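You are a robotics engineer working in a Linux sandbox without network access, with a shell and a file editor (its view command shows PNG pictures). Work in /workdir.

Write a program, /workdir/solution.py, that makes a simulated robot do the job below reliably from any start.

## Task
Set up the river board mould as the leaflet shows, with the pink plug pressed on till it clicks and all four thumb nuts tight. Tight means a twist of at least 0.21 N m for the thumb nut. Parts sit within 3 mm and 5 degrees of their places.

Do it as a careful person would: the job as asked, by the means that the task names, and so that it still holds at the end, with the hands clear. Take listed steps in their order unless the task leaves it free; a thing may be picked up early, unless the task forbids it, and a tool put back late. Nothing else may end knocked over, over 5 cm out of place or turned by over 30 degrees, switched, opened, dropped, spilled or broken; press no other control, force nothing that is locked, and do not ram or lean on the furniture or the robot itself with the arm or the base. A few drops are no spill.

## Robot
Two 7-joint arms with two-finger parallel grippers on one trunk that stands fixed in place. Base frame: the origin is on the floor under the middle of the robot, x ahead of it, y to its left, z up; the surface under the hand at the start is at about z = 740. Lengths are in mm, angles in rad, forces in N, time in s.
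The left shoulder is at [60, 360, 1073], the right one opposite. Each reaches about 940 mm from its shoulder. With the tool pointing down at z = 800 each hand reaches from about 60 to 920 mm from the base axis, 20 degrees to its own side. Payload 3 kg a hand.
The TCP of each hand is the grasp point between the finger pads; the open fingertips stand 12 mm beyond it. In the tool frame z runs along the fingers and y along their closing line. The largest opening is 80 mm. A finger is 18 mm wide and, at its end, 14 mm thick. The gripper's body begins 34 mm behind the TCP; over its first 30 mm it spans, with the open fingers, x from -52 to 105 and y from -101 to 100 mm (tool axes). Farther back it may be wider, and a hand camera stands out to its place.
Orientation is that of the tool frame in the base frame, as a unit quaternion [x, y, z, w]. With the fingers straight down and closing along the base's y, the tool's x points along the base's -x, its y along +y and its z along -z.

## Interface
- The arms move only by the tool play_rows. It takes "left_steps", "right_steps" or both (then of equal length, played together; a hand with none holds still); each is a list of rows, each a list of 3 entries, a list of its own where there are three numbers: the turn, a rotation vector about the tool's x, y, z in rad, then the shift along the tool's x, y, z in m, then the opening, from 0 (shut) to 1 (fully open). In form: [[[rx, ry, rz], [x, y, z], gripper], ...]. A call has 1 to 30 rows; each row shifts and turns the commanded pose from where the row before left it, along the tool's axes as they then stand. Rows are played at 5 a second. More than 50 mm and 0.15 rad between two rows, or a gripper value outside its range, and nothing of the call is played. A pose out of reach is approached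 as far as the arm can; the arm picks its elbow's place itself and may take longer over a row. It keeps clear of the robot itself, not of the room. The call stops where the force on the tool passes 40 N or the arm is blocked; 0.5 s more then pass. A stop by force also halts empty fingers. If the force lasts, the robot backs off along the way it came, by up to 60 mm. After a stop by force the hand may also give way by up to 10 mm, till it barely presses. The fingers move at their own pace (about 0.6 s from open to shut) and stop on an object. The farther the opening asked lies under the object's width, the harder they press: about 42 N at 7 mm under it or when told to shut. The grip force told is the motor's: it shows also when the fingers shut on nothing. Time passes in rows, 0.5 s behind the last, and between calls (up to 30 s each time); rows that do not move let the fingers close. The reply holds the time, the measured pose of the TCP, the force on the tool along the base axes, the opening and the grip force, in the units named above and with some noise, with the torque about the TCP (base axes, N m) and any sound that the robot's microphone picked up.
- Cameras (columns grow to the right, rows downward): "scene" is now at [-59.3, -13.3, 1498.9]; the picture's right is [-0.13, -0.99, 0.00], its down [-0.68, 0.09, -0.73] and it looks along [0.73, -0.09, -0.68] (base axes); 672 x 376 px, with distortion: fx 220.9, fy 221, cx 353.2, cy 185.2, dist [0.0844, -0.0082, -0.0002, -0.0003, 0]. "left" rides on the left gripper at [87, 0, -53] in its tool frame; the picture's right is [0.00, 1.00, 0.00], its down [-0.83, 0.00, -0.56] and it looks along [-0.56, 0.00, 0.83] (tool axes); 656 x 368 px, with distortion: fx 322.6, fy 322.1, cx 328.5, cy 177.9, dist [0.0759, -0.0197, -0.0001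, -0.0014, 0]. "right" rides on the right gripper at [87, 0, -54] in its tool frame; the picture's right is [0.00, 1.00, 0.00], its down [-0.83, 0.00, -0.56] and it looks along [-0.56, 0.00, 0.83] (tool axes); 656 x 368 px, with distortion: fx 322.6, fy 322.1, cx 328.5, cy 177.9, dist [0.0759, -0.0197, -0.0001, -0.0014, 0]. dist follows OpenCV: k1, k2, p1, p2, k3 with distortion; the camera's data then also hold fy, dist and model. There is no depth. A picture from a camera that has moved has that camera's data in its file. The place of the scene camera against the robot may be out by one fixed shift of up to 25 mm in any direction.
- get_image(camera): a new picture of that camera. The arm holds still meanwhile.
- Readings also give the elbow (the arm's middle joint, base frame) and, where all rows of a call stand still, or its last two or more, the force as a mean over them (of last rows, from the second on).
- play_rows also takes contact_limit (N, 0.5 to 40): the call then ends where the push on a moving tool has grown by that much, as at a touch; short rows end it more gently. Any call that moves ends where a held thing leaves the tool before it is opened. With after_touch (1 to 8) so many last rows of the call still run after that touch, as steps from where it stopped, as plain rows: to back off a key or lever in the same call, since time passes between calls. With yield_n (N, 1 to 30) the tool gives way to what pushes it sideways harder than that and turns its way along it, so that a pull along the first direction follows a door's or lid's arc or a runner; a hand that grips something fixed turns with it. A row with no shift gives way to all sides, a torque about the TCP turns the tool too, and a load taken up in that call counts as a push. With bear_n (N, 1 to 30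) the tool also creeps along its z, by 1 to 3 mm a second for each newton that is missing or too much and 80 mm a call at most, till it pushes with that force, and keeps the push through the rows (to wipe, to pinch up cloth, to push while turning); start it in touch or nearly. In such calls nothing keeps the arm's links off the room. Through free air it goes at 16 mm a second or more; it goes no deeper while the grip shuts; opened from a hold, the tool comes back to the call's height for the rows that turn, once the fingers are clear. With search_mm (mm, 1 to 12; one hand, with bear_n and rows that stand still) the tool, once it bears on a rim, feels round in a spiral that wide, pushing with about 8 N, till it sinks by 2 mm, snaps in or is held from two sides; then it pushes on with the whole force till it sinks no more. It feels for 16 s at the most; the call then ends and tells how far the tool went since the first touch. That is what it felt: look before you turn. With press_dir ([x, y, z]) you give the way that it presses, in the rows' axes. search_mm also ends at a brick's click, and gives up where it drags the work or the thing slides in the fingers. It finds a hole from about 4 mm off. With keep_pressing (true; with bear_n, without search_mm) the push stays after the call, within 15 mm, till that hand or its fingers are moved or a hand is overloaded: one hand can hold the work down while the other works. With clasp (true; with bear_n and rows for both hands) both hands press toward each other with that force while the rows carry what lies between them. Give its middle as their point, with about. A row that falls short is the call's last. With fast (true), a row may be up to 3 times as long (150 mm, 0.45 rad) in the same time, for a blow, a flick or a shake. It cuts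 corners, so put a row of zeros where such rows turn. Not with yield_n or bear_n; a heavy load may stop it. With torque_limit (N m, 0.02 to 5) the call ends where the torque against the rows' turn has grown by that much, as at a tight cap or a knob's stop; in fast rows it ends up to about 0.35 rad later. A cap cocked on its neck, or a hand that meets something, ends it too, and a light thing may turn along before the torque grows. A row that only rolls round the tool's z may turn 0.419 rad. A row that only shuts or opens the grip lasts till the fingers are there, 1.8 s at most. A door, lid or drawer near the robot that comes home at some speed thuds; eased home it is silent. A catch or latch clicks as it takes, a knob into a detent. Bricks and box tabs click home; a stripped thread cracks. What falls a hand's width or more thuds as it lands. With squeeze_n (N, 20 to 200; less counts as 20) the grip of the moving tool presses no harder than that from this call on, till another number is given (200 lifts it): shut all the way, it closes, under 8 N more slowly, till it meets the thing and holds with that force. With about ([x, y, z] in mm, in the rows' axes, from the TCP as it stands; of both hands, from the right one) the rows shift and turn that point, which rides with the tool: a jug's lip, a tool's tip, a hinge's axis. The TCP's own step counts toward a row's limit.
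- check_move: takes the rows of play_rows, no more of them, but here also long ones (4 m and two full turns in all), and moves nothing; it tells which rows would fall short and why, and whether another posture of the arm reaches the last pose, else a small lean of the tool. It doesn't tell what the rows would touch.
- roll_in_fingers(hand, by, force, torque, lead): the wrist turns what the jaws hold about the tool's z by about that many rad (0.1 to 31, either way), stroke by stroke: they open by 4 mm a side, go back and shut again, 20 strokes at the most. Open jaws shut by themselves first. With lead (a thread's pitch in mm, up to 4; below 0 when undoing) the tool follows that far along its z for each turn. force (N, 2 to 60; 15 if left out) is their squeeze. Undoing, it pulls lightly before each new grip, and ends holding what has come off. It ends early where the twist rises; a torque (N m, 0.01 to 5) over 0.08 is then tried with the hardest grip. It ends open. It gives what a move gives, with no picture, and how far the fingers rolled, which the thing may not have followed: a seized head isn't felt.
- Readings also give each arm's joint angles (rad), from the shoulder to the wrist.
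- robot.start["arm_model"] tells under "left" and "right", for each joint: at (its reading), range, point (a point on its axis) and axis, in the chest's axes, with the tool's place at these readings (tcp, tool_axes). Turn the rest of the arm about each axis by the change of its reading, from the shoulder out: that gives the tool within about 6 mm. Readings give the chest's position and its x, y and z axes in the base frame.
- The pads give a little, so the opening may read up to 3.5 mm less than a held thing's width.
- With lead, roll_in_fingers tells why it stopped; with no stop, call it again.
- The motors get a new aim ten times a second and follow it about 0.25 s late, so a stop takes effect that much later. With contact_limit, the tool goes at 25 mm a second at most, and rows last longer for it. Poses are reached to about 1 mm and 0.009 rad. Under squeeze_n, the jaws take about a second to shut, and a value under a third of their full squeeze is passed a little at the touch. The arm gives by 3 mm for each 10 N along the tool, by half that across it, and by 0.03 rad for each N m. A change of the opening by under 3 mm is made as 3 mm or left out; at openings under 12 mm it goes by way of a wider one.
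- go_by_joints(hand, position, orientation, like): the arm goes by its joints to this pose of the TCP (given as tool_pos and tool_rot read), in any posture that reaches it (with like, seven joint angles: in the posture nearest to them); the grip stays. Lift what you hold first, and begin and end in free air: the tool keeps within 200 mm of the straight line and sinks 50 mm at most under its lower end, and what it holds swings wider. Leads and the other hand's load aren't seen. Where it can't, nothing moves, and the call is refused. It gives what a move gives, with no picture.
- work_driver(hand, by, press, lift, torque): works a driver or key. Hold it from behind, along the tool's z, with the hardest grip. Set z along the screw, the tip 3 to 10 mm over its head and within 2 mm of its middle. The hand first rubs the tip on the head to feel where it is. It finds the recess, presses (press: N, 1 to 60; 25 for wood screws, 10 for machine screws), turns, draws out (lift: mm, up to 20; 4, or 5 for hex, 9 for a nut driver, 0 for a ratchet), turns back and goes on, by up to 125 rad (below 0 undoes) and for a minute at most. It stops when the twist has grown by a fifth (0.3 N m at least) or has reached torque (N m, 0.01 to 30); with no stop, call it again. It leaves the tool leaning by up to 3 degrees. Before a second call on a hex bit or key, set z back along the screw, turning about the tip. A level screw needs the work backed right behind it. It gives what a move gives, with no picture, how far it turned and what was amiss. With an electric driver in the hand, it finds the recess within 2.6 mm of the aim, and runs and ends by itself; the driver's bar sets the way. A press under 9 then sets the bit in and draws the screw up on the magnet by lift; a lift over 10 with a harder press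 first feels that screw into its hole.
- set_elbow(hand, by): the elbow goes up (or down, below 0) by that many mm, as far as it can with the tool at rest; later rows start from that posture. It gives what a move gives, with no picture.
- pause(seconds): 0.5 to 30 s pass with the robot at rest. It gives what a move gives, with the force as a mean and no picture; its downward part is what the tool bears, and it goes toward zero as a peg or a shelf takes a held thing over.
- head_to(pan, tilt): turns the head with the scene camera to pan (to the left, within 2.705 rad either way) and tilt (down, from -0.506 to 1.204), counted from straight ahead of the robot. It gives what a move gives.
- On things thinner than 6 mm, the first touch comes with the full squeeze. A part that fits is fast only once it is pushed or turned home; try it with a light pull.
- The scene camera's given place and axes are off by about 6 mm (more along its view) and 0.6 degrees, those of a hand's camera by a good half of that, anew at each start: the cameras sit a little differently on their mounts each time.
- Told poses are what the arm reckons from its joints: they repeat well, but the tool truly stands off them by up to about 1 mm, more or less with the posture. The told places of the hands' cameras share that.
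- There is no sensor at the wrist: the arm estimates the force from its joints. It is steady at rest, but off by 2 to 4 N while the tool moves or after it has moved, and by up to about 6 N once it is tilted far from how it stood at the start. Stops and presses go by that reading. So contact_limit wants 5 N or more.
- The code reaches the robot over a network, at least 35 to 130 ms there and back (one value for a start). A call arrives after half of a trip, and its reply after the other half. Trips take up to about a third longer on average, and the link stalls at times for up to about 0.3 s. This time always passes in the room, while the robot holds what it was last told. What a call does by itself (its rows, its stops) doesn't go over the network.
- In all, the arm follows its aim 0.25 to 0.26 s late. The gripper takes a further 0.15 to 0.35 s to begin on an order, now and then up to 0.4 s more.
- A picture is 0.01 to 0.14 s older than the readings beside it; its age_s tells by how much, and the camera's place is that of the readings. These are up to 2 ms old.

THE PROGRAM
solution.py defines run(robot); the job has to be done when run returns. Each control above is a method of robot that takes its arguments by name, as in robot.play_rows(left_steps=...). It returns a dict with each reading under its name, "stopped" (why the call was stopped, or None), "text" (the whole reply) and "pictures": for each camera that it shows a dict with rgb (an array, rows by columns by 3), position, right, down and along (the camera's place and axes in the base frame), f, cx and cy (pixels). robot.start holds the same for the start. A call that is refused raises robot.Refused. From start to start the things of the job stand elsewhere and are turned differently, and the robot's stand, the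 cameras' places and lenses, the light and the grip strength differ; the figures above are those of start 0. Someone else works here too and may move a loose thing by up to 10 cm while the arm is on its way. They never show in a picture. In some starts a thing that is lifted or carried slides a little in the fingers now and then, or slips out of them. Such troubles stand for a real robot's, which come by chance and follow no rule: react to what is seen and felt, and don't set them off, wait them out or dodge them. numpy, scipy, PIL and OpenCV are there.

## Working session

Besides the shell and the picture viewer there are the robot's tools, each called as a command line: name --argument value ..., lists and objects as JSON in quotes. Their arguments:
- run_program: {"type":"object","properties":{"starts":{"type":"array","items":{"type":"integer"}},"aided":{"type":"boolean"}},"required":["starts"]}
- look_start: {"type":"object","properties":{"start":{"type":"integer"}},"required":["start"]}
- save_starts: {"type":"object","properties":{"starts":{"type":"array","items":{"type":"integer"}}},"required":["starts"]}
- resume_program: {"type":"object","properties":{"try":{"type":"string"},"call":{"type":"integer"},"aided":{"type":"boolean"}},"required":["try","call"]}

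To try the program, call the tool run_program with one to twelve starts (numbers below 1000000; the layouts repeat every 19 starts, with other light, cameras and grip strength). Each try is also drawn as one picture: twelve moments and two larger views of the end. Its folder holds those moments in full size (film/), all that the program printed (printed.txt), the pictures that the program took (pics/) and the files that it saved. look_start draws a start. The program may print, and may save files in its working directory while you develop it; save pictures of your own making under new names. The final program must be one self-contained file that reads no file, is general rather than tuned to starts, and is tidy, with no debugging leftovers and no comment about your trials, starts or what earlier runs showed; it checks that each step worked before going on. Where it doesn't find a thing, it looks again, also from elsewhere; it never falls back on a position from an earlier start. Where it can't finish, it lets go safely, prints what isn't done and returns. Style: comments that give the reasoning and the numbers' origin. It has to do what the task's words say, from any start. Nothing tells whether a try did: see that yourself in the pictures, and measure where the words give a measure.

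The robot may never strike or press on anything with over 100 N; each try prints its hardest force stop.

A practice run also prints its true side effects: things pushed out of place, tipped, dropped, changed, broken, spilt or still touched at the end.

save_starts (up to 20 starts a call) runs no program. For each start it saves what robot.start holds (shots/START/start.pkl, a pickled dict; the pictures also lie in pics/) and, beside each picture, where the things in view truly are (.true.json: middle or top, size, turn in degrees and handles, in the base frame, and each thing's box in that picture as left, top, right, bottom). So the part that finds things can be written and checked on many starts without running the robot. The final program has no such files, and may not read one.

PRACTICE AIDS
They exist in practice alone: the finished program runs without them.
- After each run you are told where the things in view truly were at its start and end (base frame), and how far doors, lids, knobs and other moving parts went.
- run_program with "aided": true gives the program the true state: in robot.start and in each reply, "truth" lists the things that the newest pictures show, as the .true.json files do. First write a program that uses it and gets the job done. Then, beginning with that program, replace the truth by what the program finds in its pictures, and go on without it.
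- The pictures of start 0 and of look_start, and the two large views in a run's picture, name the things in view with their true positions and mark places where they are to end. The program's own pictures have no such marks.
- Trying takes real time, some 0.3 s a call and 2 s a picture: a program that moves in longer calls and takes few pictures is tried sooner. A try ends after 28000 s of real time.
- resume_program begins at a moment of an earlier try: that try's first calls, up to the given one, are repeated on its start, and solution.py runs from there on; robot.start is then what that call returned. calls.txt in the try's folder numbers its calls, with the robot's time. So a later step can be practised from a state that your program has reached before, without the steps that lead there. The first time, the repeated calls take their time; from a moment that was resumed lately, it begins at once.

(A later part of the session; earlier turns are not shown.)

```bash
cd /workdir; cat src/40_arm.py src/50_plan.py
```

```text
# ---------------------------------------------------------------- the arms

DOWN = pose(np.diag([-1.0, 1.0, -1.0]))     # fingers down, closing along y
FULL_OPENING = 80.0
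ROW_MM, ROW_RAD = 40.0, 0.13                # under the 50 mm and 0.15 rad that a row may have
LOADED_MM = 25.0                            # a row with a part in the hand
SETTLE_ROWS = 2                             # with a call's last 0.5 s, time to come to rest
STRETCH = 709.0                             # shoulder to wrist; the arm gives up at 715
# The hand camera as the robot's description gives it: right, down, along and place.
MOUNT = pose(Rotation.from_matrix([[0, -0.827, -0.562], [1, 0, 0], [0, -0.562, 0.827]])
             .as_matrix(), (86.6, 0, -53.3))


class Trouble(Exception):
    """A step that could not be done."""


def upright(position, yaw, tilt=0.0):
    """A tool pose; a tilt above 0 lifts the camera and makes it look more steeply down."""
    return level(*position, yaw) @ turn(0, tilt, 0) @ DOWN


class Arm:
    def __init__(self, robot, name):
        self.robot, self.name = robot, name
        self.side = 1 if name == "left" else -1
        model, chest = robot.start["arm_model"][name], robot.start["chest position"]
        self.shoulder = np.add(chest, model["point"][1])
        wrist = np.array(model["tool_axes"]) @ np.subtract(model["point"][5], model["tcp"])
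        self.wrist_out, self.wrist_back = norm(wrist[:2]), -wrist[2]
        # The last joint reads 0 with the camera toward the shoulder; the arms are mirrored.
        self.roll_range = sorted(self.side * np.array(model["range"][6]))
        self.mount = MOUNT
        self.gain = np.ones(3, np.float32)  # evens out the camera's brightness and colour cast
        self.snapped = False                # whether the microphone has heard a push fit go home
        self.read(robot.start)
        self.load = None                    # the move whose thing it holds
        self.aim = self.tool                # rows count from the commanded pose, so track it
        self.opening = min(self.gap, FULL_OPENING)
        self.home = upright(self.shoulder + [380, 90 * self.side, -40], 0)
        self.first_joints = self.joints

    def read(self, reply):
        rotation = Rotation.from_quat(reply[self.name + "_tool_rot"]).as_matrix()
        self.tool = pose(rotation, reply[self.name + "_tool_pos"])
        self.gap = reply[self.name + "_finger_gap"]
        self.joints = list(reply[self.name + "_joint angles"])
        self.snapped |= "snap" in reply["text"]
        return reply

    # -- reach

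    def posture(self, tools):
        """How far the wrist is from the shoulder, and the last joint's angle, at tool poses."""
        to_shoulder = self.shoulder - tools[..., :3, 3]
        x, y, z = np.einsum("...ij,...i->j...", tools[..., :3, :3], to_shoulder)
        middle = np.mean(self.roll_range)
        return (np.hypot(np.hypot(x, y) - self.wrist_out, z + self.wrist_back),
                middle + wrap(np.arctan2(y, x) - middle))

    def strain(self, tools):
        """0 for an easy pose, rising to 1 at the limits of reach; above 1 is out of reach."""
        stretch, roll = self.posture(tools)
        spare = np.minimum(roll - self.roll_range[0], self.roll_range[1] - roll)
        return np.max([0 * roll, 1 + (stretch - STRETCH) / 25, 1 + (5 - spare / DEG) / 15], axis=0)

    @property
    def drift(self):
        """The upper arm's twist: 0 with the elbow straight up. It grows over many moves, till the
        elbow sticks out sideways or a joint comes to its end."""
        return abs(self.joints[2])

    def heading(self, tool):
        """The tool's yaw, unwound the way that the last joint has to go, and its tilt."""
        toward = tool[:2, 3] - self.shoulder[:2]
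        natural = np.arctan2(toward[1], toward[0]) + self.posture(tool)[1]
        yaw = natural + wrap(yaw_of(tool @ DOWN) - natural)
        return np.r_[yaw, to_twist(turn(0, 0, -yaw) @ tool @ DOWN)[3:5]]

    def line(self, start, goal, step=ROW_MM):
        """Poses from start to goal, one for each row. A thing that is held level stays level."""
        a, b = (np.r_[frame[:3, 3], self.heading(frame)] for frame in (start, goal))
        count = int(np.ceil(max(norm((b - a)[:3]) / step, norm((b - a)[3:]) / ROW_RAD, 1e-6)))
        return [level(*p[:4]) @ turn(p[4], p[5], 0) @ DOWN
                for p in np.linspace(a, b, count + 1)[1:]]

    # -- moves

    def play(self, poses, **options):
        """Plays one row for each pose and tells why they were stopped, if they were."""
        for first in range(0, len(poses), 30):
            rows, start = [], self.aim
            for frame in poses[first:first + 30]:
                twist = to_twist(inverse(self.aim) @ frame)
                rows.append([twist[3:].tolist(), (twist[:3] / 1000).tolist(),
                             float(self.opening / FULL_OPENING)])
                self.aim = frame
            reply = self.read(self.robot.play_rows(**{self.name + "_steps": rows}, **options))
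            stopped = reply["stopped"]
            if stopped and "on the row's line" in stopped:
                way = unit(self.aim[:3, 3] - start[:3, 3])
                self.aim = shift(*way * dot(way, self.tool[:3, 3] - start[:3, 3])) @ start
            elif stopped or "bear_n" in options:
                self.aim = self.tool
            if stopped and "left the tool" in stopped:
                self.load = None
                raise Trouble(f"the part slipped out of the {self.name} hand")
            if self.load and self.gap < self.load.hold.width / 2:
                raise Trouble(f"the {self.name} hand has lost its hold on the part")
            if stopped:
                return stopped
        return None

    def glide(self, *goals, step=ROW_MM, settle=SETTLE_ROWS, **options):
        """Goes through the goals in straight lines and comes to rest at the last."""
        poses = [self.aim]
        for goal in goals:
            poses += self.line(poses[-1], goal, step)
        return self.play(poses[1:] + poses[-1:] * settle, **options)

    def move(self, *goals, exact=False):
        """A move through free air, corrected by the pose that the arm then tells.

        The joints stick and slip, so half a millimetre is as exact as it gets.
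        """
        step = LOADED_MM if self.load else ROW_MM
        stopped = self.glide(*goals, step=step)
        for _ in range(4):
            miss = to_twist(inverse(goals[-1]) @ self.tool)
            if stopped or (norm(miss[:2]) < (0.5 if exact else 2) and abs(miss[2]) < 2
                           and norm(miss[3:]) < (0.25 if exact else 0.6) * DEG):
                break
            self.aim = self.tool
            stopped = self.glide(goals[-1], step=step)
        if stopped or norm(self.tool[:3, 3] - goals[-1][:3, 3]) > 3.5:
            raise Trouble(f"the {self.name} hand did not get where it should: {stopped}")

    def centre(self, goal):
        """Takes out the sideways lag that the arm gathers on a long way down."""
        for _ in range(2):
            miss = (goal - self.tool)[:2, 3]
            if norm(miss) > 0.7:
                self.glide(shift(*miss, 0) @ self.aim)

    def go_home(self):
        """Goes out of the way, and there takes up the posture that it had at first."""
        if not np.allclose(self.aim, self.home, atol=3):
            self.move(self.home)
        if self.drift > 0.3:
            with contextlib.suppress(self.robot.Refused):     # then the posture has to do as it is
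                self.read(self.robot.go_by_joints(
                    hand=self.name, position=self.home[:3, 3].tolist(), like=self.first_joints,
                    orientation=Rotation.from_matrix(self.home[:3, :3]).as_quat().tolist()))
                self.aim = self.tool

    def wiggle(self, depth):
        """Sinks along a small rosette, so that a part finds a gap that it just misses.

        A radius of 1.4 mm is a little more than the arm takes up before its joints move at all.
        """
        angles = np.arange(11) * 150 * DEG
        corners = np.r_[0, 1.4 * np.exp(1j * angles), 0]
        shares = np.linspace(0, 1, 25)[1:]
        path = np.interp(shares, np.linspace(0, 1, len(corners)), corners)
        poses = [shift(point.real, point.imag, -depth * share) @ self.aim
                 for point, share in zip(path, shares)]
        self.play(poses + poses[-1:] * SETTLE_ROWS)

    def grip(self, opening):
        self.opening = float(np.clip(opening, 0, FULL_OPENING))
        self.play([self.aim] * 3)

    def roll(self, by, **options):
        reply = self.read(self.robot.roll_in_fingers(hand=self.name, by=by, **options))
        self.aim, self.opening = self.tool, self.gap
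        return reply

    def look_at(self, point, distance, yaw, tilt):
        """Looks at a point from a distance, or as near to that as the arm reaches with ease."""
        inward = unit((self.shoulder - point) * [1, 1, 0])
        for short, lean in itertools.product(range(0, 400, 30), (0, -10, 10, -20, 20)):
            tool = upright((0, 0, 0), yaw, tilt + lean * DEG)
            tool[:3, 3] = point + short * inward - carry(tool @ self.mount, [0, 0, distance])
            if self.strain(tool) < 0.9:
                self.move(tool)
                break
        return self.look()

    def look(self):
        self.view = View(self, self.robot.get_image(camera=self.name)["pictures"][self.name])
        return self.view
# ---------------------------------------------------------------- choosing a grip

ROOM = 1.5                                  # the least room between the hand and anything
HOVER = ROOM + 0.6                          # a height at which the fingertips surely have that
TAKING, LEAVING = 10.0, 6.0                 # the opening beyond a part's width
CARRY = 135.0                               # the TCP over the mat: a held wall clears the studs
TILTS = np.arange(-25, 31, 5) * DEG


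class Hold:
    """A way to hold a part from above, across its width, at a place x along it.

    The hand may tilt about its closing line, which reaches farther; it grips less well then.
    """

    def __init__(self, kind, x, tip, tilt, yaw):
        def span(half):
            outline = kind.shape.edges[:, 0]
            return outline[abs(outline[:, 0] - x) < half, 1]

        self.width, contact = np.ptp(span(PAD)), (max(tip, 0) + kind.size[2]) / 2
        self.taking, self.leaving = self.width + TAKING, self.width + LEAVING
        centre = (x, span(PAD).min() + self.width / 2, contact)
        self.x, self.tilt, self.lowest = x, tilt, tip - PAD * abs(np.sin(tilt))
        self.tool = upright(centre, yaw, tilt) @ shift(0, 0, (contact - tip) / np.cos(tilt) - TIP)
        # Where the fingertips reach under the part, it is let go that much over its place.
        self.drop = max(0.0, HOVER - self.lowest)
        # A slab swivels in the fingers where its wavy edge meets only the rim of a pad.
        slant = (self.width - np.ptp(span(4))) * bool(kind.period)
        self.cost = abs(x) / 40 + abs(tilt) / (15 * DEG) + abs(tip - kind.tips[0]) / 6 + 3 * slant

    def holding(self, gap):
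        """Whether shut fingers have the part; the pads give by up to 3.5 mm."""
        return -4.5 < gap - self.width < 2


class Touch:
    """Stands in for a hold: the shut fingers hover over the middle of a part's top."""

    taking = leaving = drop = lowest = 0.0

    def __init__(self, kind, tilt, yaw):
        self.tool = (upright((0, 0, kind.size[2] + HOVER), yaw, tilt)
                     @ shift(PAD * np.sign(tilt), 0, -TIP))
        self.cost = abs(tilt) / (15 * DEG)


@functools.lru_cache(maxsize=None)
def holds(kind, farthest=40):
    """More than 40 mm from its middle a long part may droop, so that is only a last resort."""
    offsets = [x for x in range(-farthest, farthest + 1, 5)
               if not x or (kind.period and abs(x) + PAD < kind.size[0] / 2)]
    ways = list(itertools.product(offsets, kind.tips, TILTS, kind.facings))
    if kind is WASHER:                      # flat on the mat, the pads' lower corners have to do
        ways += [(-6 * np.sign(tilt), kind.tips[1] + PAD * abs(np.sin(tilt)), tilt, 0)
                 for tilt in TILTS if tilt]
    return [Hold(kind, *way) for way in ways]


def touches(kind):
    return [Touch(kind, tilt, yaw) for tilt in TILTS for yaw in np.arange(4) * QUARTER]


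def has_room(tool, opening, things, floor):
    hand = hand_shape(round(opening))
    nearest_first = sorted(things, key=lambda thing: norm(thing.pose[:3, 3] - tool[:3, 3]))
    return (carry(tool, hand.skin)[:, 2].min() > floor + ROOM
            and all(thing.distance(hand, tool) > ROOM for thing in nearest_first))


class Move:
    """One arm's way to bring a thing from its origin to a goal."""

    def __init__(self, cost, arm, hold, thing, take, leave):
        self.cost, self.arm, self.hold, self.thing = cost, arm, hold, thing
        self.grasp = inverse(thing.pose) @ take     # the tool in the thing's frame, as planned
        self.held = inverse(self.grasp)             # the thing in the tool's frame, as last seen
        self.origin, self.goal = thing.pose, leave @ self.held
        self.seat = None                            # the goal in the mould's frame, if it is there


def best_move(arms, thing, goal, ways, others, mat):
    """The easiest move of a thing to a goal by one of some holds, or None if there is none."""
    kind, options = thing.kind, []
    for arm in arms:
        ends = []
        for frame, leaving in ((thing.pose, False), (goal, True)):
            tools = np.array([frame @ spin for spin in kind.turns]) @ np.array(
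                [shift(0, 0, hold.drop * leaving) @ hold.tool for hold in ways])[:, None]
            raised = tools.copy()
            raised[..., 2, 3] = mat + CARRY
            strain = np.maximum(arm.strain(tools), arm.strain(raised))
            costs = np.where(strain < 1, 1.5 * strain + 0.05 * abs(arm.posture(tools)[1]), np.inf)
            ends.append([[(cost[i], tool[i]) for i in np.argsort(cost) if cost[i] < np.inf]
                         for cost, tool in zip(costs, tools)])
        options += [(hold.cost + takes[0][0] + leaves[0][0], arm, hold, takes, leaves)
                    for hold, takes, leaves in zip(ways, *ends) if takes and leaves]

    def first_free(poses, opening, frame, allowance=0.0):
        things, floor = others + [Thing(kind, frame)], min(mat, frame[2, 3])
        return next((tool for _, tool in poses
                     if has_room(shift(0, 0, allowance) @ tool, opening, things, floor)), None)

    for cost, arm, hold, takes, leaves in sorted(options, key=lambda option: option[0]):
        # In taking a thing, the fingertips may all but touch what it lies on.
        take = first_free(takes, hold.taking, thing.pose, hold.drop * (hold.lowest > 0))
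        leave = None if take is None else first_free(leaves, hold.leaving, goal)
        if leave is not None:
            return Move(cost, arm, hold, thing, take, leave)
    return None
```

```bash
cd /workdir; cat src/60_bench.py
```

```text
# ---------------------------------------------------------------- the bench

SLAB_EDGE = 55.4            # the leaflet draws it at 56; this leaves the walls room to go down
BLOCK_Y = 55.5              # the bars lie at 55; turning the nuts draws the blocks a little inward
SLAB_TOP = PLATE + 20
GROOVE = 116.0
BAR_PLACES = [level(0, y, WALL_TOP) for y in (55, -55)]
# The leaflet's steps: the part, its places in the mould's frame, the height at which it first
# meets the pin, stud, groove or walls that guide it, and the heights of sharp ledges on its way.
Step = collections.namedtuple("Step", "kind places entry ledges", defaults=[()])
STEPS = [
    Step(PLUG, [level(*PIN, PLATE)], PLATE + 10),
    Step(WALNUT, [level(max(WALNUT_WIDTHS) / 2 - SLAB_EDGE, 0, PLATE, -QUARTER)], PLATE),
    Step(MAPLE, [level(SLAB_EDGE - max(MAPLE_WIDTHS) / 2, 0, PLATE, -QUARTER)], PLATE),
    Step(LONG_WALL, [level(-67, 0, PLATE, -QUARTER), level(67, 0, PLATE, QUARTER)], STUD_TOP,
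         [WALL_TOP]),
    Step(END_WALL, [level(0, y, PLATE) for y in (GROOVE, -GROOVE)], WALL_TOP, [WALL_TOP, SLAB_TOP]),
    Step(BLOCK, [level(0, y, SLAB_TOP) for y in (BLOCK_Y, -BLOCK_Y)], WALL_TOP),
    Step(BAR, BAR_PLACES, STUD_TOP),
    Step(WASHER, [level(x, y, BAR_TOP) for x, y in STUDS], STUD_TOP),
    Step(NUT, [level(x, y, BAR_TOP + 3) for x, y in STUDS], STUD_TOP),
]
NEEDED = {step.kind: len(step.places) for step in STEPS}
LARGE, SMALL = (LONG_WALL, MAPLE, WALNUT, BAR, END_WALL, BLOCK), (PLUG, NUT, WASHER)
TABLE = 740.0               # about; the robot's description says so
# Each hand's looks over its side of the bench: how far out from the base's middle, from what
# distance, and the tool's inward yaw and tilt in degrees. They are turned widely against each
# other so that they show every part from several sides and bring out the camera's mount.
LOOKS = [(300, 300, 0, 10), (330, 300, 90, 10), (170, 300, 170, 25), (70, 260, 100, -5),
         (60, 260, -50, 10)]
# From one round of looks to the next they are moved ahead, outward and turned by this much.
# None takes the hand far beyond the kit, since the bench stands in a corner of the room.
ELSEWHERE = [(40, 0, 0), (0, 20, -25), (60, -40, 20), (-50, -20, -10)]


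class Bench:
    """What is known of the things on the bench, and the looks that find it out."""

    def __init__(self, robot):
        self.robot = robot
        self.arms = [Arm(robot, name) for name in ("right", "left")]
        self.mould = []     # the base, then the parts that are in their places
        self.loose = []     # the parts that still lie about
        self.fixed = []     # what else the hands have to keep off
        self.fences = None  # how far a hand may go ahead, left and right, in the mould's frame
        self.rounds = itertools.cycle(ELSEWHERE)

    @property
    def frame(self):
        return self.mould[0].pose

    @property
    def mat(self):
        return self.frame[2, 3] if self.mould else TABLE

    @property
    def parts(self):
        return self.mould + self.loose

    def around(self, thing=None):
        return [other for other in self.parts + self.fixed if other is not thing]

    def missing(self, kind):
        return NEEDED[kind] - sum(thing.kind is kind for thing in self.parts)

    def make_way(self, arm=None):
        """Readies one arm for work, with the other out of its way."""
        for other in self.arms:
            if other is not arm or arm.drift > 0.7:
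                other.go_home()

    def arm_near(self, frame):
        """The arm on that side of the bench, ready for work."""
        arm = self.arms[int(frame[1, 3] > 0)]
        self.make_way(arm)
        return arm

    def look_over(self, looks):
        ahead, aside, turned = next(self.rounds)
        views = []
        for arm in self.arms:
            self.make_way(arm)
            arm.opening = FULL_OPENING
            for out, distance, yaw, tilt in looks:
                point = carry(self.frame, [ahead, arm.side * (out + aside), 20])
                inward = -arm.side * (yaw + turned)
                views.append(arm.look_at(point, distance, inward * DEG, tilt * DEG))
        self.make_way()
        return views

    def look_closely(self, spot):
        """Three looks at a spot on the bench, with the hand's whole width inside the fences."""
        x, y, _ = (inverse(self.frame) @ spot)[:3, 3]
        _, left, right = self.fences - 100
        point = carry(self.frame, [min(x, ON_THE_MAT[1]), np.clip(y, -right, left), 0])
        arm = self.arm_near(spot)
        return [arm.look_at(point, 220, yaw * DEG, 10 * DEG) for yaw in (-50, 0, 50)]

    def find_base(self):
        """The head camera shows about where the base is; a hand's tells its height by its size."""
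        pictures = self.robot.start["pictures"]
        for pan in (0.0, -0.6, 0.6, None):
            for _, rough in candidates(BASE, [View(None, pictures["scene"])],
                                       shift(600, 0, TABLE), (300, 600), 4, 1):
                view = self.arm_near(rough).look_at(rough[:3, 3] + [0, 0, 30], 400, 0, 10 * DEG)
                _, frame = max(
                    (found for z in range(-24, 41, 8) for found in
                     candidates(BASE, [view], shift(*rough[:2, 3], TABLE + z), (90, 90), 3, 1)),
                    key=lambda found: found[0])
                if plain(Fit([Thing(BASE, frame)], [view], [], lying(BASE, 3, 1, 4)), BASE):
                    self.mould = [Thing(BASE, frame)]
                    return view
            if pan is not None:
                self.make_way()
                self.robot.head_to(pan=pan, tilt=0.75)
                pictures = self.robot.get_image(camera="scene")["pictures"]
        raise Trouble("the mould base is not to be seen")

    def balance_colours(self, views):
        """Sets each hand camera's gains by the base, which is white and as yet bare."""
        spots = carry(self.frame, np.c_[circle(0, 0, 50, 60), np.full(60, PLATE)])[None]
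        for arm in self.arms:
            own = [(view, view.project(spots)) for view in views if view.arm is arm]
            colours = np.vstack([view.sample(at)[view.contains(at)] for view, at in own])
            if len(colours):
                arm.gain *= WHITE / np.median(colours, axis=0)

    def survey(self):
        """The first look at everything, which also tells how the hand cameras sit."""
        views = [self.find_base()]
        base = self.mould[0]
        base.pose = base.pose @ turn(0, 0, wrap(yaw_of(base.pose), np.pi) - yaw_of(base.pose))
        views += self.look_over(LOOKS)
        self.balance_colours(views)
        calibrate(views, self.mould, (5, 4, 2, 1.5))
        self.find_mould_anew(views)
        for kinds in (LARGE, SMALL):
            self.find_loose(kinds, views)
            calibrate(views, self.parts, (2, 1.5, 1.2, 1))
        self.note_surroundings(views)
        if any(map(self.missing, NEEDED)):
            self.survey_again()

    def survey_again(self):
        """Keeps what still lies where it was, and looks for the rest."""
        views = self.look_over(LOOKS[:3])
        self.find_mould_anew(views)
        for thing in list(self.loose):
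            fit = Fit([thing], views, self.around(), lying(thing.kind, 1.5, 1))
            thing.pose = fit.pose
            if not plain(fit, thing.kind):
                self.loose.remove(thing)
        self.find_loose(LARGE + SMALL, views)
        if any(map(self.missing, NEEDED)):
            self.search_thoroughly(views)
        self.note_surroundings(views)

    def search_thoroughly(self, views):
        """Adds more looks to the views, and finds parts that lie in other ways than they did."""
        views += self.look_over(LOOKS[2:])
        for kind in filter(self.missing, SMALL):
            for blot in blots(kind, views, self.frame, 0, self.around()):
                views += self.look_closely(blot)
        self.find_loose(SMALL, views)
        for kind in filter(self.missing, LARGE + SMALL):
            fallen = (find_on_edge(kind, views, self.frame, self.around())
                      if kind in (WASHER, NUT) else None)
            fallen = fallen or find_fallen(kind, views, self.frame, self.parts)
            if fallen:
                self.loose.append(fallen)

    def find_mould_anew(self, views):
        """Only the pin tells the base's ends apart, so both ways round are tried."""
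        def fit_at(frame):
            group = [thing.moved(frame @ inverse(self.frame)) for thing in self.mould]
            return Fit(group, views, self.loose, lying(BASE, 2, 1))

        for search in (False, True):
            frames = ([frame for _, frame in candidates(BASE, views, self.frame, (130, 130), 2, 3)]
                      if search else [self.frame])
            fit = max((fit_at(frame @ turn(0, 0, flip)) for frame in frames for flip in (0, np.pi)),
                      key=lambda fit: fit.support)
            if fit.support > 0.75:
                frame = level(*fit.pose[:2, 3], self.mat, yaw_of(fit.pose))
                self.move_mould(frame @ inverse(self.frame))
                return
        raise Trouble("the mould is not to be seen")

    def move_mould(self, motion):
        for thing in self.mould:
            thing.pose = motion @ thing.pose

    def find_loose(self, kinds, views):
        for kind in kinds:
            if self.missing(kind):
                self.loose += find(kind, self.missing(kind), views, self.frame, self.parts)

    def sticks_under(self, thing, views):
        """A bar lies across two sticks, 80 mm apart; a washer on one, whose way has to be seen."""
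        ground = level(*thing.pose[:2, 3], self.mat, yaw_of(thing.pose))
        if thing.kind is BAR:
            return [ground @ level(x, 0, 0, QUARTER) for x in (-40, 40)]
        return [frame for _, frame in candidates(STICK, views, ground, (6, 6), 1, 1)]

    def note_surroundings(self, views):
        """The sticks under the bars and washers, and fences round the kit.

        The leaflet leans behind the kit and the room's wall may be beside it; the pictures do not
        tell how far off. So a hand keeps within 100 mm, half its width, of the kit as it lay at
        first. For a part that has come to lie farther out it may go only as far as it has to.
        """
        self.fixed = [thing for thing in self.fixed if thing.kind is STICK]
        for thing in self.loose:
            height = thing.pose[2, 3] - self.mat - STICK.size[2]
            if (thing.kind in (BAR, WASHER) and abs(height) < 3 and lean_of(thing.pose) < 2 * DEG
                    and all(thing.distance(stick.shape, stick.pose) > 4 for stick in self.fixed)):
                self.fixed += [Thing(STICK, frame) for frame in self.sticks_under(thing, views)]
        first = self.fences is None
        limits = [] if first else [self.fences]
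        for thing in self.parts:
            x, y, _ = carry(inverse(self.frame) @ thing.pose, thing.shape.skin).T
            aside = 100 if first or thing.kind.period else 45     # at a round part it can turn
            limits.append([x.max() + 25, y.max() + aside, aside - y.min()])
        self.fences = np.max(limits, axis=0)
        for distance, yaw, lean in zip(self.fences, (0, QUARTER, -QUARTER), (15 * DEG, 0, 0)):
            self.fixed.append(Thing(FENCE, self.frame @ turn(0, 0, yaw) @ shift(distance, 0, 0)
                                    @ turn(0, lean, 0)))
```

```bash
cd /workdir; sed -n 1,290p src/70_job.py
```

```text
# ---------------------------------------------------------------- the job

PITCH = 1.0                 # of the studs' M6 thread
SAG = 0.4                   # in coming down, a hand drifts this much away from the robot
# No stud or groove guides these parts. They may lie off by so much along and, at their ends,
# across: a slab has to leave room for the walls, and a block keep half of its 3 mm for the bar,
# which shifts it a little.
LEEWAY = {WALNUT: (1.7, 1.5), MAPLE: (1.7, 1.5), BLOCK: (1.5, 1.5)}
TIGHT = 0.3                 # N m: the 0.21 asked, and a margin for the arm's rough sense of twist


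class Job(Bench):
    def __init__(self, robot):
        super().__init__(robot)
        self.undone = []
        self.doubtful = True                # whether things have to be looked for

    def raised(self, tool):
        return shift(0, 0, max(self.mat + CARRY - tool[2, 3], 0)) @ tool

    def rise(self, arm, slowly):
        """Goes straight up to the carrying height, the first so many mm gently."""
        clear = shift(0, 0, slowly) @ arm.aim
        top = self.raised(clear)
        poses = arm.line(arm.aim, clear, 8) + arm.line(clear, top, 20)
        stopped = arm.play(poses + [top] * SETTLE_ROWS)
        if stopped:
            raise Trouble(f"the {arm.name} hand could not rise: {stopped}")

    # -- taking

    def lose(self, thing, what_happened):
        """Forgets where a thing seemed to lie, so that the next look has to find it anew."""
        self.loose.remove(thing)
        raise Trouble(f"{what_happened} {thing.kind.name}")

    def approach(self, move):
        """Looks at a loose thing from high up and from close by; returns the tool's pose on it."""
        arm, thing = move.arm, move.thing
        self.make_way(arm)
        arm.opening = move.hold.taking
        for near, doubt in (False, 4), (True, 1.5):
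            tool = thing.pose @ move.grasp
            arm.move(shift(0, 0, 28) @ tool if near else self.raised(tool))
            fit = Fit([thing], [arm.look()], self.around(), lying(thing.kind, doubt, 1))
            if not plain(fit, thing.kind):
                raise Trouble(f"the {thing.kind.name} is not where it was")
            thing.pose = move.origin = fit.pose
        return thing.pose @ move.grasp

    def take(self, move):
        """Grips a loose thing and lifts it."""
        arm, tool = move.arm, self.approach(move)
        if arm.glide(tool, step=4, contact_limit=10):
            if arm.tool[2, 3] > tool[2, 3] + 1.5:
                self.lose(move.thing, "the fingers met something beside the")
            arm.aim = shift(0, 0, 0.5) @ arm.tool
        arm.grip(0)
        if not move.hold.holding(arm.gap):
            self.lose(move.thing, "the fingers missed the")
        # The pads centre and square it; only its place between them is as it was seen.
        miss = to_twist(inverse(arm.tool) @ tool)
        move.held = from_twist(miss * [1, 0, 1, 0, 1, 0]) @ inverse(move.grasp)
        arm.load = move
        self.rise(arm, 40)
        self.see_in_hand(move, arm.look())

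    def see_in_hand(self, move, view):
        """Corrects where the thing sits in the fingers.

        It may have slid or swivelled between the pads. One picture tells depth poorly, so that is
        believed only where it explains clearly more of the edges than a thing that sits still.
        """
        arm, kind = move.arm, move.thing.kind
        model = Thing(SQUEEZED_PLUG if kind is PLUG else kind, arm.tool @ move.held)
        units = np.array([1, 1, 1, DEG, DEG, DEG if kind.period else 1e-6])
        still, slid = (Fit([model], [view], [], units * spread, arm.tool)
                       for spread in ([0.2, 0.3, 0.2, 0.3, 0.15, 0.4], [3, 0.6, 2, 0.5, 3, 2]))
        fit = slid if slid.support > still.support + (0.12 if kind.period else 0.3) else still
        move.thing.pose, move.held = fit.pose, inverse(arm.tool) @ fit.pose
        view.riders.append((model.shape, move.held))

    # -- placing

    def find_mould(self, views, near, held=None):
        """Moves the mould to where some views show it, judged near one pose on it."""
        near = shift(*near[:3, 3])
        spread = [1.5, 1.5, 0.5, 0.03 * DEG, 0.03 * DEG, 0.4 * DEG]
        fit = Fit(self.mould, views, self.around(held), spread, near)
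        if fit.support < 0.55:
            raise Trouble("the mould is not where it was")
        self.move_mould(near @ level(*fit.twist[:2], 0, fit.twist[5]) @ inverse(near))
        return fit

    def sight(self, move, tool):
        """A pose near the tool's from which the held thing hides least of the base."""
        def doubt(offset):
            trial = copy.copy(move.arm.view)
            trial.tool = self.raised(tool @ shift(*offset, 0))
            if move.arm.strain(trial.tool) >= 1:
                return np.inf
            edges = Profiles(trial, self.mould[0], self.around(move.thing), 1)
            rate = edges.twist_rate(tool @ move.held)
            weights = np.array([1, 1, 0, 0, 0, norm(move.thing.kind.size[:2]) ** 2 / 4])
            prior = np.diag(np.array([2, 2, 0.5, 1e-3, 1e-3, 0.01]) ** -2)
            return weights @ np.diag(inverse(rate.T @ rate + prior))

        offsets = itertools.product((0, 35), (-50, 0, 50))
        return self.raised(tool @ shift(*min(offsets, key=doubt), 0))

    def in_grooves(self, goal, fit):
        """An end wall's goal, moved to where the long walls' grooves are; these walls have play."""
        ends = [min(carry(where, [[x, 7, 0] for x in (GROOVE, -GROOVE)]),
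                    key=lambda end: norm(end - goal[:3, 3]))
                for thing, where in zip(self.mould, fit.poses) if thing.kind is LONG_WALL]
        x, y, _ = ends[1] - ends[0]
        return (shift(*np.mean(ends, axis=0)[:2] - goal[:2, 3], 0) @ goal
                @ turn(0, 0, wrap(np.arctan2(y, x) - yaw_of(goal), np.pi)))

    def aim_at(self, move, rise):
        """Brings the held thing just over its seat; returns the tool pose that puts it there.

        The last look shows both in one picture, so that the arm's own errors drop out.
        """
        arm, seat, views = move.arm, move.seat, []
        for near in (False, True):
            tool = self.frame @ seat @ inverse(move.held)
            if near:
                arm.move(self.raised(tool), shift(0, 0, rise + 9) @ tool)
            else:
                arm.move(self.raised(arm.aim), self.sight(move, tool))
            views.append(arm.look())
            self.see_in_hand(move, views[-1])
            fit = self.find_mould(views, self.frame @ seat, move.thing)
        goal = self.frame @ seat
        if move.thing.kind is END_WALL:
            goal = self.in_grooves(goal, fit)
        tool = goal @ inverse(move.held)
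        if move.hold.drop:                  # lower than planned, the fingertips would drag things
            tool[2, 3] = max(tool[2, 3], (goal @ move.grasp)[2, 3])
        return tool

    def lower(self, arm, tool, rise, ledges, enough, beyond):
        """Lowers the hand to a pose and a little beyond, and tells whether it came low enough.

        It wiggles over each ledge, and wherever else the part catches. A part that stops just
        short is pressed: it may touch with one end, and then rights itself in the fingers.
        """
        def height():
            return arm.tool[2, 3] - tool[2, 3]

        arm.move(shift(0, 0, rise + 3.5) @ tool, exact=True)
        while True:
            stop = max([ledge + 1 for ledge in ledges if ledge < height()], default=-beyond)
            arm.glide(shift(0, 0, stop) @ tool, step=1.5, settle=1, contact_limit=8)
            before = height()
            if before > enough:
                arm.wiggle(4)
            if height() <= enough or height() > before - 2.3:
                break
        if enough < height() < 6:
            arm.glide(shift(0, 0, -5) @ tool, step=1, contact_limit=14)
        return height() <= enough

    def leave(self, move):
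        move.arm.load = None
        move.arm.grip(max(move.hold.leaving, move.arm.gap))
        self.rise(move.arm, 16)

    def set_down(self, move, goal):
        """Sets the held thing down on the bench."""
        tool = goal @ inverse(move.held)
        move.arm.move(self.raised(move.arm.aim), self.raised(tool), shift(0, 0, 12) @ tool)
        move.arm.glide(shift(0, 0, -1.5) @ tool, step=2, contact_limit=8)
        move.thing.pose = goal
        self.leave(move)

    def press_plug(self, arm, tool):
        """A push fit takes up to 30 N, and the arm gives by 0.3 mm for each N; 4.5 mm are spare."""
        for limit in (28, 36):
            if not arm.snapped:
                arm.glide(shift(0, 0, -4.5 - 0.3 * limit) @ tool, step=1, contact_limit=limit)
        if not arm.snapped:
            raise Trouble("the plug did not click")

    def tighten(self, move):
        """Runs a nut that rests on its thread down and tightens it; tells whether it is tight.

        The hand first lets go and centres on the stud, or it would swing the mould about. A twist
        that rises before the nut can be down is a bad start: it is turned back and started again.
        """
        arm = move.arm
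        arm.load = None
        tool = self.frame @ move.seat @ move.grasp
        left = arm.tool[2, 3] - (self.frame @ move.seat @ inverse(move.held))[2, 3]
        arm.grip(move.hold.leaving)
        arm.move(shift(0, 0, left) @ tool, exact=True)
        for _ in range(8):
            reply = arm.roll(31, lead=PITCH, torque=TIGHT)
            if "hold nothing" in (reply["stopped"] or ""):
                raise Trouble("the thumb nut is not on its stud")
            left -= PITCH * reply["fingers rolled"] / (2 * np.pi)
            tight = "rose to the torque" in (reply["stopped"] or "")
            if tight and left < 2.5:
                return True
            if tight:
                left += PITCH * abs(arm.roll(-7, lead=-PITCH)["fingers rolled"]) / (2 * np.pi)
            if left < -5:
                break
        return False

    def overlook(self, arm, yaw=0.0):
        view = arm.look_at(carry(self.frame, [0, 0, SLAB_TOP]), 250, yaw, 10 * DEG)
        self.find_mould([view], self.frame)
        return view

    def lies_at(self, thing, place, view):
        """Measures where a thing has come to lie, and tells whether that is near enough its place.

        What sits on studs or in grooves only has to be there.
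        """
        kind, limits = thing.kind, LEEWAY.get(thing.kind)
        spread = lying(kind, 2.5, 1.5, 0.3) if limits else lying(kind, 0.6, 0.4, 0.3)
        fit = Fit([Thing(kind, self.frame @ place)], [view], self.around(thing), spread)
        thing.pose = fit.pose
        x, y, _, _, _, yaw = abs(fit.twist)
        off = x, y + yaw * kind.size[0] / 2
        return plain(fit, kind) and (not limits or all(np.less(off, limits)))

    def fit_part(self, move, step, place):
        arm, thing, kind = move.arm, move.thing, step.kind
        move.seat = inverse(self.frame) @ shift(-SAG * (kind in LEEWAY), 0, 0) @ move.goal
        rise, *ledges = np.array([step.entry, *step.ledges]) - move.seat[2, 3]
        self.take(move)
        arm.snapped = False
        for _ in range(3):
            tool = self.aim_at(move, rise)
            # A nut stops on its thread and the plug at its catch. A part should just touch its
            # seat: let go in the air it hops aside, and pressed it is dragged as the arm gives.
            enough = {NUT: rise - 3.5, PLUG: 4}.get(kind, 2.5)
            if self.lower(arm, tool, rise, ledges, enough, 0 if move.hold.drop else 1.6):
                break
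        else:
            raise Trouble(f"the {kind.name} would not go in")
        if kind.period:
            arm.centre(self.frame @ move.seat @ inverse(move.held))
        if kind is PLUG:
            self.press_plug(arm, tool)
        if kind is NUT and not self.tighten(move):
            self.undone.append("a thumb nut is not tight")
        self.leave(move)
        thing.pose = self.frame @ place
        # The plug's click and a nut's twist have told that they are on. A washer shows best from
        # right here; all else, and a washer in doubt, is looked at together with the whole mould.
        sure = kind in (PLUG, NUT) or (kind is WASHER and self.lies_at(thing, place, arm.look()))
        if not sure and not self.lies_at(thing, place, self.overlook(arm)):
            raise Trouble(f"the {kind.name} lies off its place")
        self.loose.remove(thing)
        self.mould.append(thing)

    def block_shows(self, place, out):
        """Whether, from right above a bar, its block's yellow shows so many mm beside it."""
        bar = self.frame @ place
        view = self.arm_near(bar).look_at(bar[:3, 3], 200, wrap(yaw_of(bar), np.pi), 10 * DEG)
        self.find_mould([view], bar)
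        lines = [[(x, side * (BLOCK.size[1] / 2 + out), 0) for x in range(-48, 49, 4)]
                 for side in (-1, 1)]
        _, green, blue = view.sample(view.project(carry(self.frame @ place, lines))).T + 5
        yellow = np.log(blue / green) < (BLOCK.hue[1] + MAPLE.hue[1]) / 2
        return yellow.sum() > 3             # more than a speck

    def square_block(self, place):
        """Laying a bar may shift the block under it; a grip round both lines them up again."""
        for _ in range(2):
            if not self.block_shows(place, 2):
                return
            block = Thing(STRAY_BLOCK, self.frame @ place @ shift(0, 0, -BLOCK.size[2]))
            move = self.can_lift(block)
            if not move:
                return
            arm, tool = move.arm, block.pose @ move.grasp
            self.make_way(arm)
            arm.opening = move.hold.taking
            arm.move(self.raised(tool), shift(0, 0, 28) @ tool, exact=True)
            if not arm.glide(tool, step=4, contact_limit=10):
                arm.centre(tool)
                arm.grip(0)
            self.leave(move)

    # -- choosing
```

```bash
cd /workdir; sed -n 291,520p src/70_job.py
```

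```text
    def plan(self, thing, goal, ways=None):
        """The easiest move of a thing to a goal that no loose thing lies on, or None."""
        others = self.around(thing)
        if any(other.distance(thing.shape, goal) < -0.5 for other in others if other in self.loose):
            return None
        return best_move(self.arms, thing, goal, ways or holds(thing.kind), others, self.mat)

    def plan_fitting(self, thing, goal):
        """A nut is turned about the tool's axis, so the hand that puts it on has to be upright."""
        return self.plan(thing, goal, [hold for hold in holds(thing.kind)
                                       if thing.kind is not NUT or not hold.tilt])

    def can_lift(self, thing, ways=None):
        return best_move(self.arms, thing, thing.pose, ways or holds(thing.kind),
                         self.around(thing), self.mat)

    def choose(self, kind, places):
        """A part, its place's number and its move (None if it needs more than one).

        Parts and places are paired as a whole, so that no part is left with a place out of reach.
        """
        parts = [thing for thing in self.loose if thing.kind is kind]
        if not parts:
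            raise Trouble(f"no {kind.name} is to be seen")
        goals = [self.frame @ place for place in places]
        moves = [[self.plan_fitting(thing, goal) for goal in goals] for thing in parts]
        costs = np.array([[move.cost if move else 10 for move in row] for row in moves])
        i, j = min(zip(*linear_sum_assignment(costs)), key=lambda pair: costs[pair])
        return parts[i], j, moves[i][j]

    def vacant(self, thing, spot, room):
        return all(other.distance(thing.shape, spot) > room for other in self.around(thing))

    def set_aside(self, thing, goal, ways=None):
        """Moves a thing to a free spot by the mould, from which a hand can take it to a goal."""
        options = []
        grid = itertools.product(range(*ON_THE_MAT, 30), range(-260, 261, 40), thing.kind.facings)
        for x, y, yaw in grid:
            spot = self.frame @ level(x, y, 0, yaw)
            if self.vacant(thing, spot, 10):
                with supposed(thing, spot):
                    onward = self.plan_fitting(thing, goal)
                there = onward and self.plan(thing, spot, ways)
                if there:
                    options.append((there.cost + onward.cost, there))
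        if not options:
            raise Trouble(f"there is no place to set the {thing.kind.name} down")
        move = min(options, key=lambda option: option[0])[1]
        self.take(move)
        self.set_down(move, move.goal)
        thing.pose = shift(0, 0, -move.hold.drop) @ thing.pose

    def best_drag(self, thing, near):
        """The easiest drag of one of the near things that leaves room to lift a thing, or None.

        Walls and the plug would topple. A drag is rough, so it goes 6 mm farther than it has to.
        """
        few = [hold for hold in holds(thing.kind) if hold.x % 20 == 0 or thing.kind is WASHER]
        low = [other for other in near
               if other.kind.size[2] < 25 and abs(other.pose[2, 3] - self.mat) < 3]
        options = []
        for other, way in itertools.product(low, circle(0, 0, 1, 8)):
            for length in range(12, 100, 8):
                short, spot = (shift(*way * far, 0) @ other.pose for far in (length - 6, length))
                if not self.vacant(other, spot, 4):
                    break
                with supposed(other, short):
                    lift = self.can_lift(thing, few)
                if lift and ON_THE_MAT[0] < (inverse(self.frame) @ spot)[0, 3] < ON_THE_MAT[1]:
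                    with supposed(other, spot):
                        lift = self.can_lift(thing, few)
                    drag = lift and self.plan(other, spot, touches(other.kind))
                    if drag:
                        options.append((lift.cost + drag.cost + length / 40, drag))
                        break
        return min(options, key=lambda option: option[0], default=(0, None))[1]

    def drag(self, move):
        """Bears on a thing with the shut fingers, which cling to it better than the mat does."""
        arm, tool = move.arm, self.approach(move)
        arm.glide(shift(0, 0, -HOVER - 3) @ tool, step=2, contact_limit=6)
        arm.play([arm.aim] * 4, bear_n=6)
        goal = shift(*(move.goal - move.thing.pose)[:2, 3], 0) @ arm.aim
        arm.glide(goal, step=3, settle=0, bear_n=6)
        self.rise(arm, 16)

    def push_over(self, thing):
        """Lays a part flat that stands on its rim or leans. A washer may fall either way.

        The shut fingers start 6 mm off it, above its middle and just clear of a stick. They push
        to 10 mm past its foot: twice as far as a nut has to be tipped before it falls.
        """
        skin, radius, options = carry(thing.pose, thing.shape.skin), thing.kind.size[0] / 2, []
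        floor = skin[:, 2].min()
        height = max(0.7 * np.ptp(skin[:, 2]), STICK.size[2] + 2.6)
        middle = np.r_[skin[:, :2].mean(axis=0), floor + height]
        push = 10 + 2 * radius * abs(thing.pose[2, 2])
        for side in (1, -1) if thing.kind is WASHER else (1,):
            out = side * unit(thing.pose[:3, 2] * [1, 1, 0])
            if not all(self.vacant(thing, shift(*-far * out) @ thing.pose, 0)
                       for far in (radius, 2 * radius)):
                continue
            for arm, quarters, tilt in itertools.product(self.arms, range(4), TILTS[1:-1]):
                hand = upright(middle, np.arctan2(out[1], out[0]) + quarters * QUARTER, tilt)
                hand = hand @ shift(6 * np.sign(tilt), 0, 0)    # its lower edge does the pushing
                tips = carry(hand, FINGERTIPS)
                hand = shift(0, 0, middle[2] - tips[:, 2].min()) @ hand
                behind = dot(skin, out).max() - dot(tips, out).min()
                ends = [shift(*(behind + far) * out) @ hand for far in (6, -push)]
                strain = arm.strain(np.array(ends + [self.raised(ends[0])])).max()
                if (strain < 1 and has_room(ends[0], 0, self.around(), floor)
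                        and has_room(ends[1], 0, self.around(thing), floor)):
                    options.append((strain + abs(tilt) / (15 * DEG), arm, ends))
        if not options:
            raise Trouble(f"no hand can lay the {thing.kind.name} flat")
        _, arm, (start, end) = min(options, key=lambda option: option[0])
        self.make_way(arm)
        arm.opening = 0
        arm.move(self.raised(start), shift(0, 0, 28) @ start)
        if not arm.glide(start, step=4, contact_limit=8):
            arm.glide(end, step=2, contact_limit=8)
        self.rise(arm, 16)
        self.loose.remove(thing)
        self.survey_again()

    def make_room(self, thing, goal):
        """Frees a thing that is hemmed in: by a drag, a hold near its end or moving a neighbour."""
        gaps = {other: other.distance(thing.shape, thing.pose) for other in self.loose}
        near = sorted((other for other in gaps if gaps[other] < FAR), key=gaps.get)
        move, near_its_end = self.best_drag(thing, near), holds(thing.kind, 65)
        if move:
            self.drag(move)
            self.survey_again()
        elif self.can_lift(thing, near_its_end):
            self.set_aside(thing, goal, near_its_end)
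        else:
            neighbour = next(filter(self.can_lift, near), None)
            if neighbour is None:
                raise Trouble(f"no hand can take hold of the {thing.kind.name}")
            self.set_aside(neighbour, neighbour.pose)

    # -- the whole

    def let_go(self):
        """Puts back what a hand holds, and brings the hands up."""
        for arm in self.arms:
            move, arm.load, arm.aim = arm.load, None, arm.tool
            if move and arm.opening == 0 and arm.gap > 1.5:     # half a washer's thickness
                self.rise(arm, 16)
                self.set_down(move, move.origin)
            elif arm.tool[2, 3] < self.mat + CARRY - 5:
                if arm.opening == 0:
                    arm.grip(arm.gap + LEAVING)
                self.rise(arm, 16)

    def persist(self, action):
        """Does one step of the job; after a trouble it lets go, looks again and tries anew."""
        for tries_left in reversed(range(7)):
            try:
                if self.doubtful:
                    self.let_go()
                    if self.fences is None:
                        self.survey()
                    else:
                        self.survey_again()
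                    self.doubtful = False
                return action()
            except Trouble as trouble:
                if not tries_left:
                    raise
                print(f"Trying again: {trouble}.")
                self.doubtful = True

    def fit_next(self, step, places):
        for _ in range(4):
            thing, number, move = self.choose(step.kind, places)
            if lean_of(thing.pose) > (24 if thing.kind is WASHER else 60) * DEG:
                self.push_over(thing)
            elif move:
                self.fit_part(move, step, places[number])
                del places[number]
                return
            elif self.can_lift(thing):
                self.set_aside(thing, self.frame @ places[number])
            else:
                self.make_room(thing, self.frame @ places[number])
        raise Trouble(f"no hand can bring the {step.kind.name} to its place")

    def inspect(self):
        """A last look at the whole, from two sides; bars and nuts hide the blocks and washers."""
        if any(self.block_shows(place, 3) for place in BAR_PLACES):
            self.undone.append("a press block sticks out from under its bar")
        arm = self.arm_near(self.frame)
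        views = [self.overlook(arm, yaw * DEG) for yaw in (-60, 60)]
        for thing in self.mould[1:]:
            fit = Fit([thing], views, self.around(), lying(thing.kind, 0.8, 0.4, 0.3))
            if thing.kind not in (BLOCK, WASHER) and not plain(fit, thing.kind):
                self.undone.append(f"the {thing.kind.name} is no longer in its place")

    def work(self):
        for step in STEPS:
            places = list(step.places)
            while places:
                self.persist(lambda: self.fit_next(step, places))
            if step.kind is BAR:
                for place in BAR_PLACES:
                    self.persist(lambda: self.square_block(place))
        self.persist(self.inspect)

    def stand_clear(self):
        self.let_go()
        self.make_way()

    def report(self):
        placed = collections.Counter(thing.kind for thing in self.mould)
        undone = self.undone + [f"{count} x {kind.name} not put in"
                                for kind, count in (collections.Counter(NEEDED) - placed).items()]
        return "Not done: " + "; ".join(undone) + "." if undone else "The mould is set up."


def run(robot):
    job = Job(robot)
    for stage in job.work, job.stand_clear:
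        try:
            stage()
        except (Trouble, robot.Refused) as trouble:
            job.undone.append(str(trouble))
    print(job.report())
```

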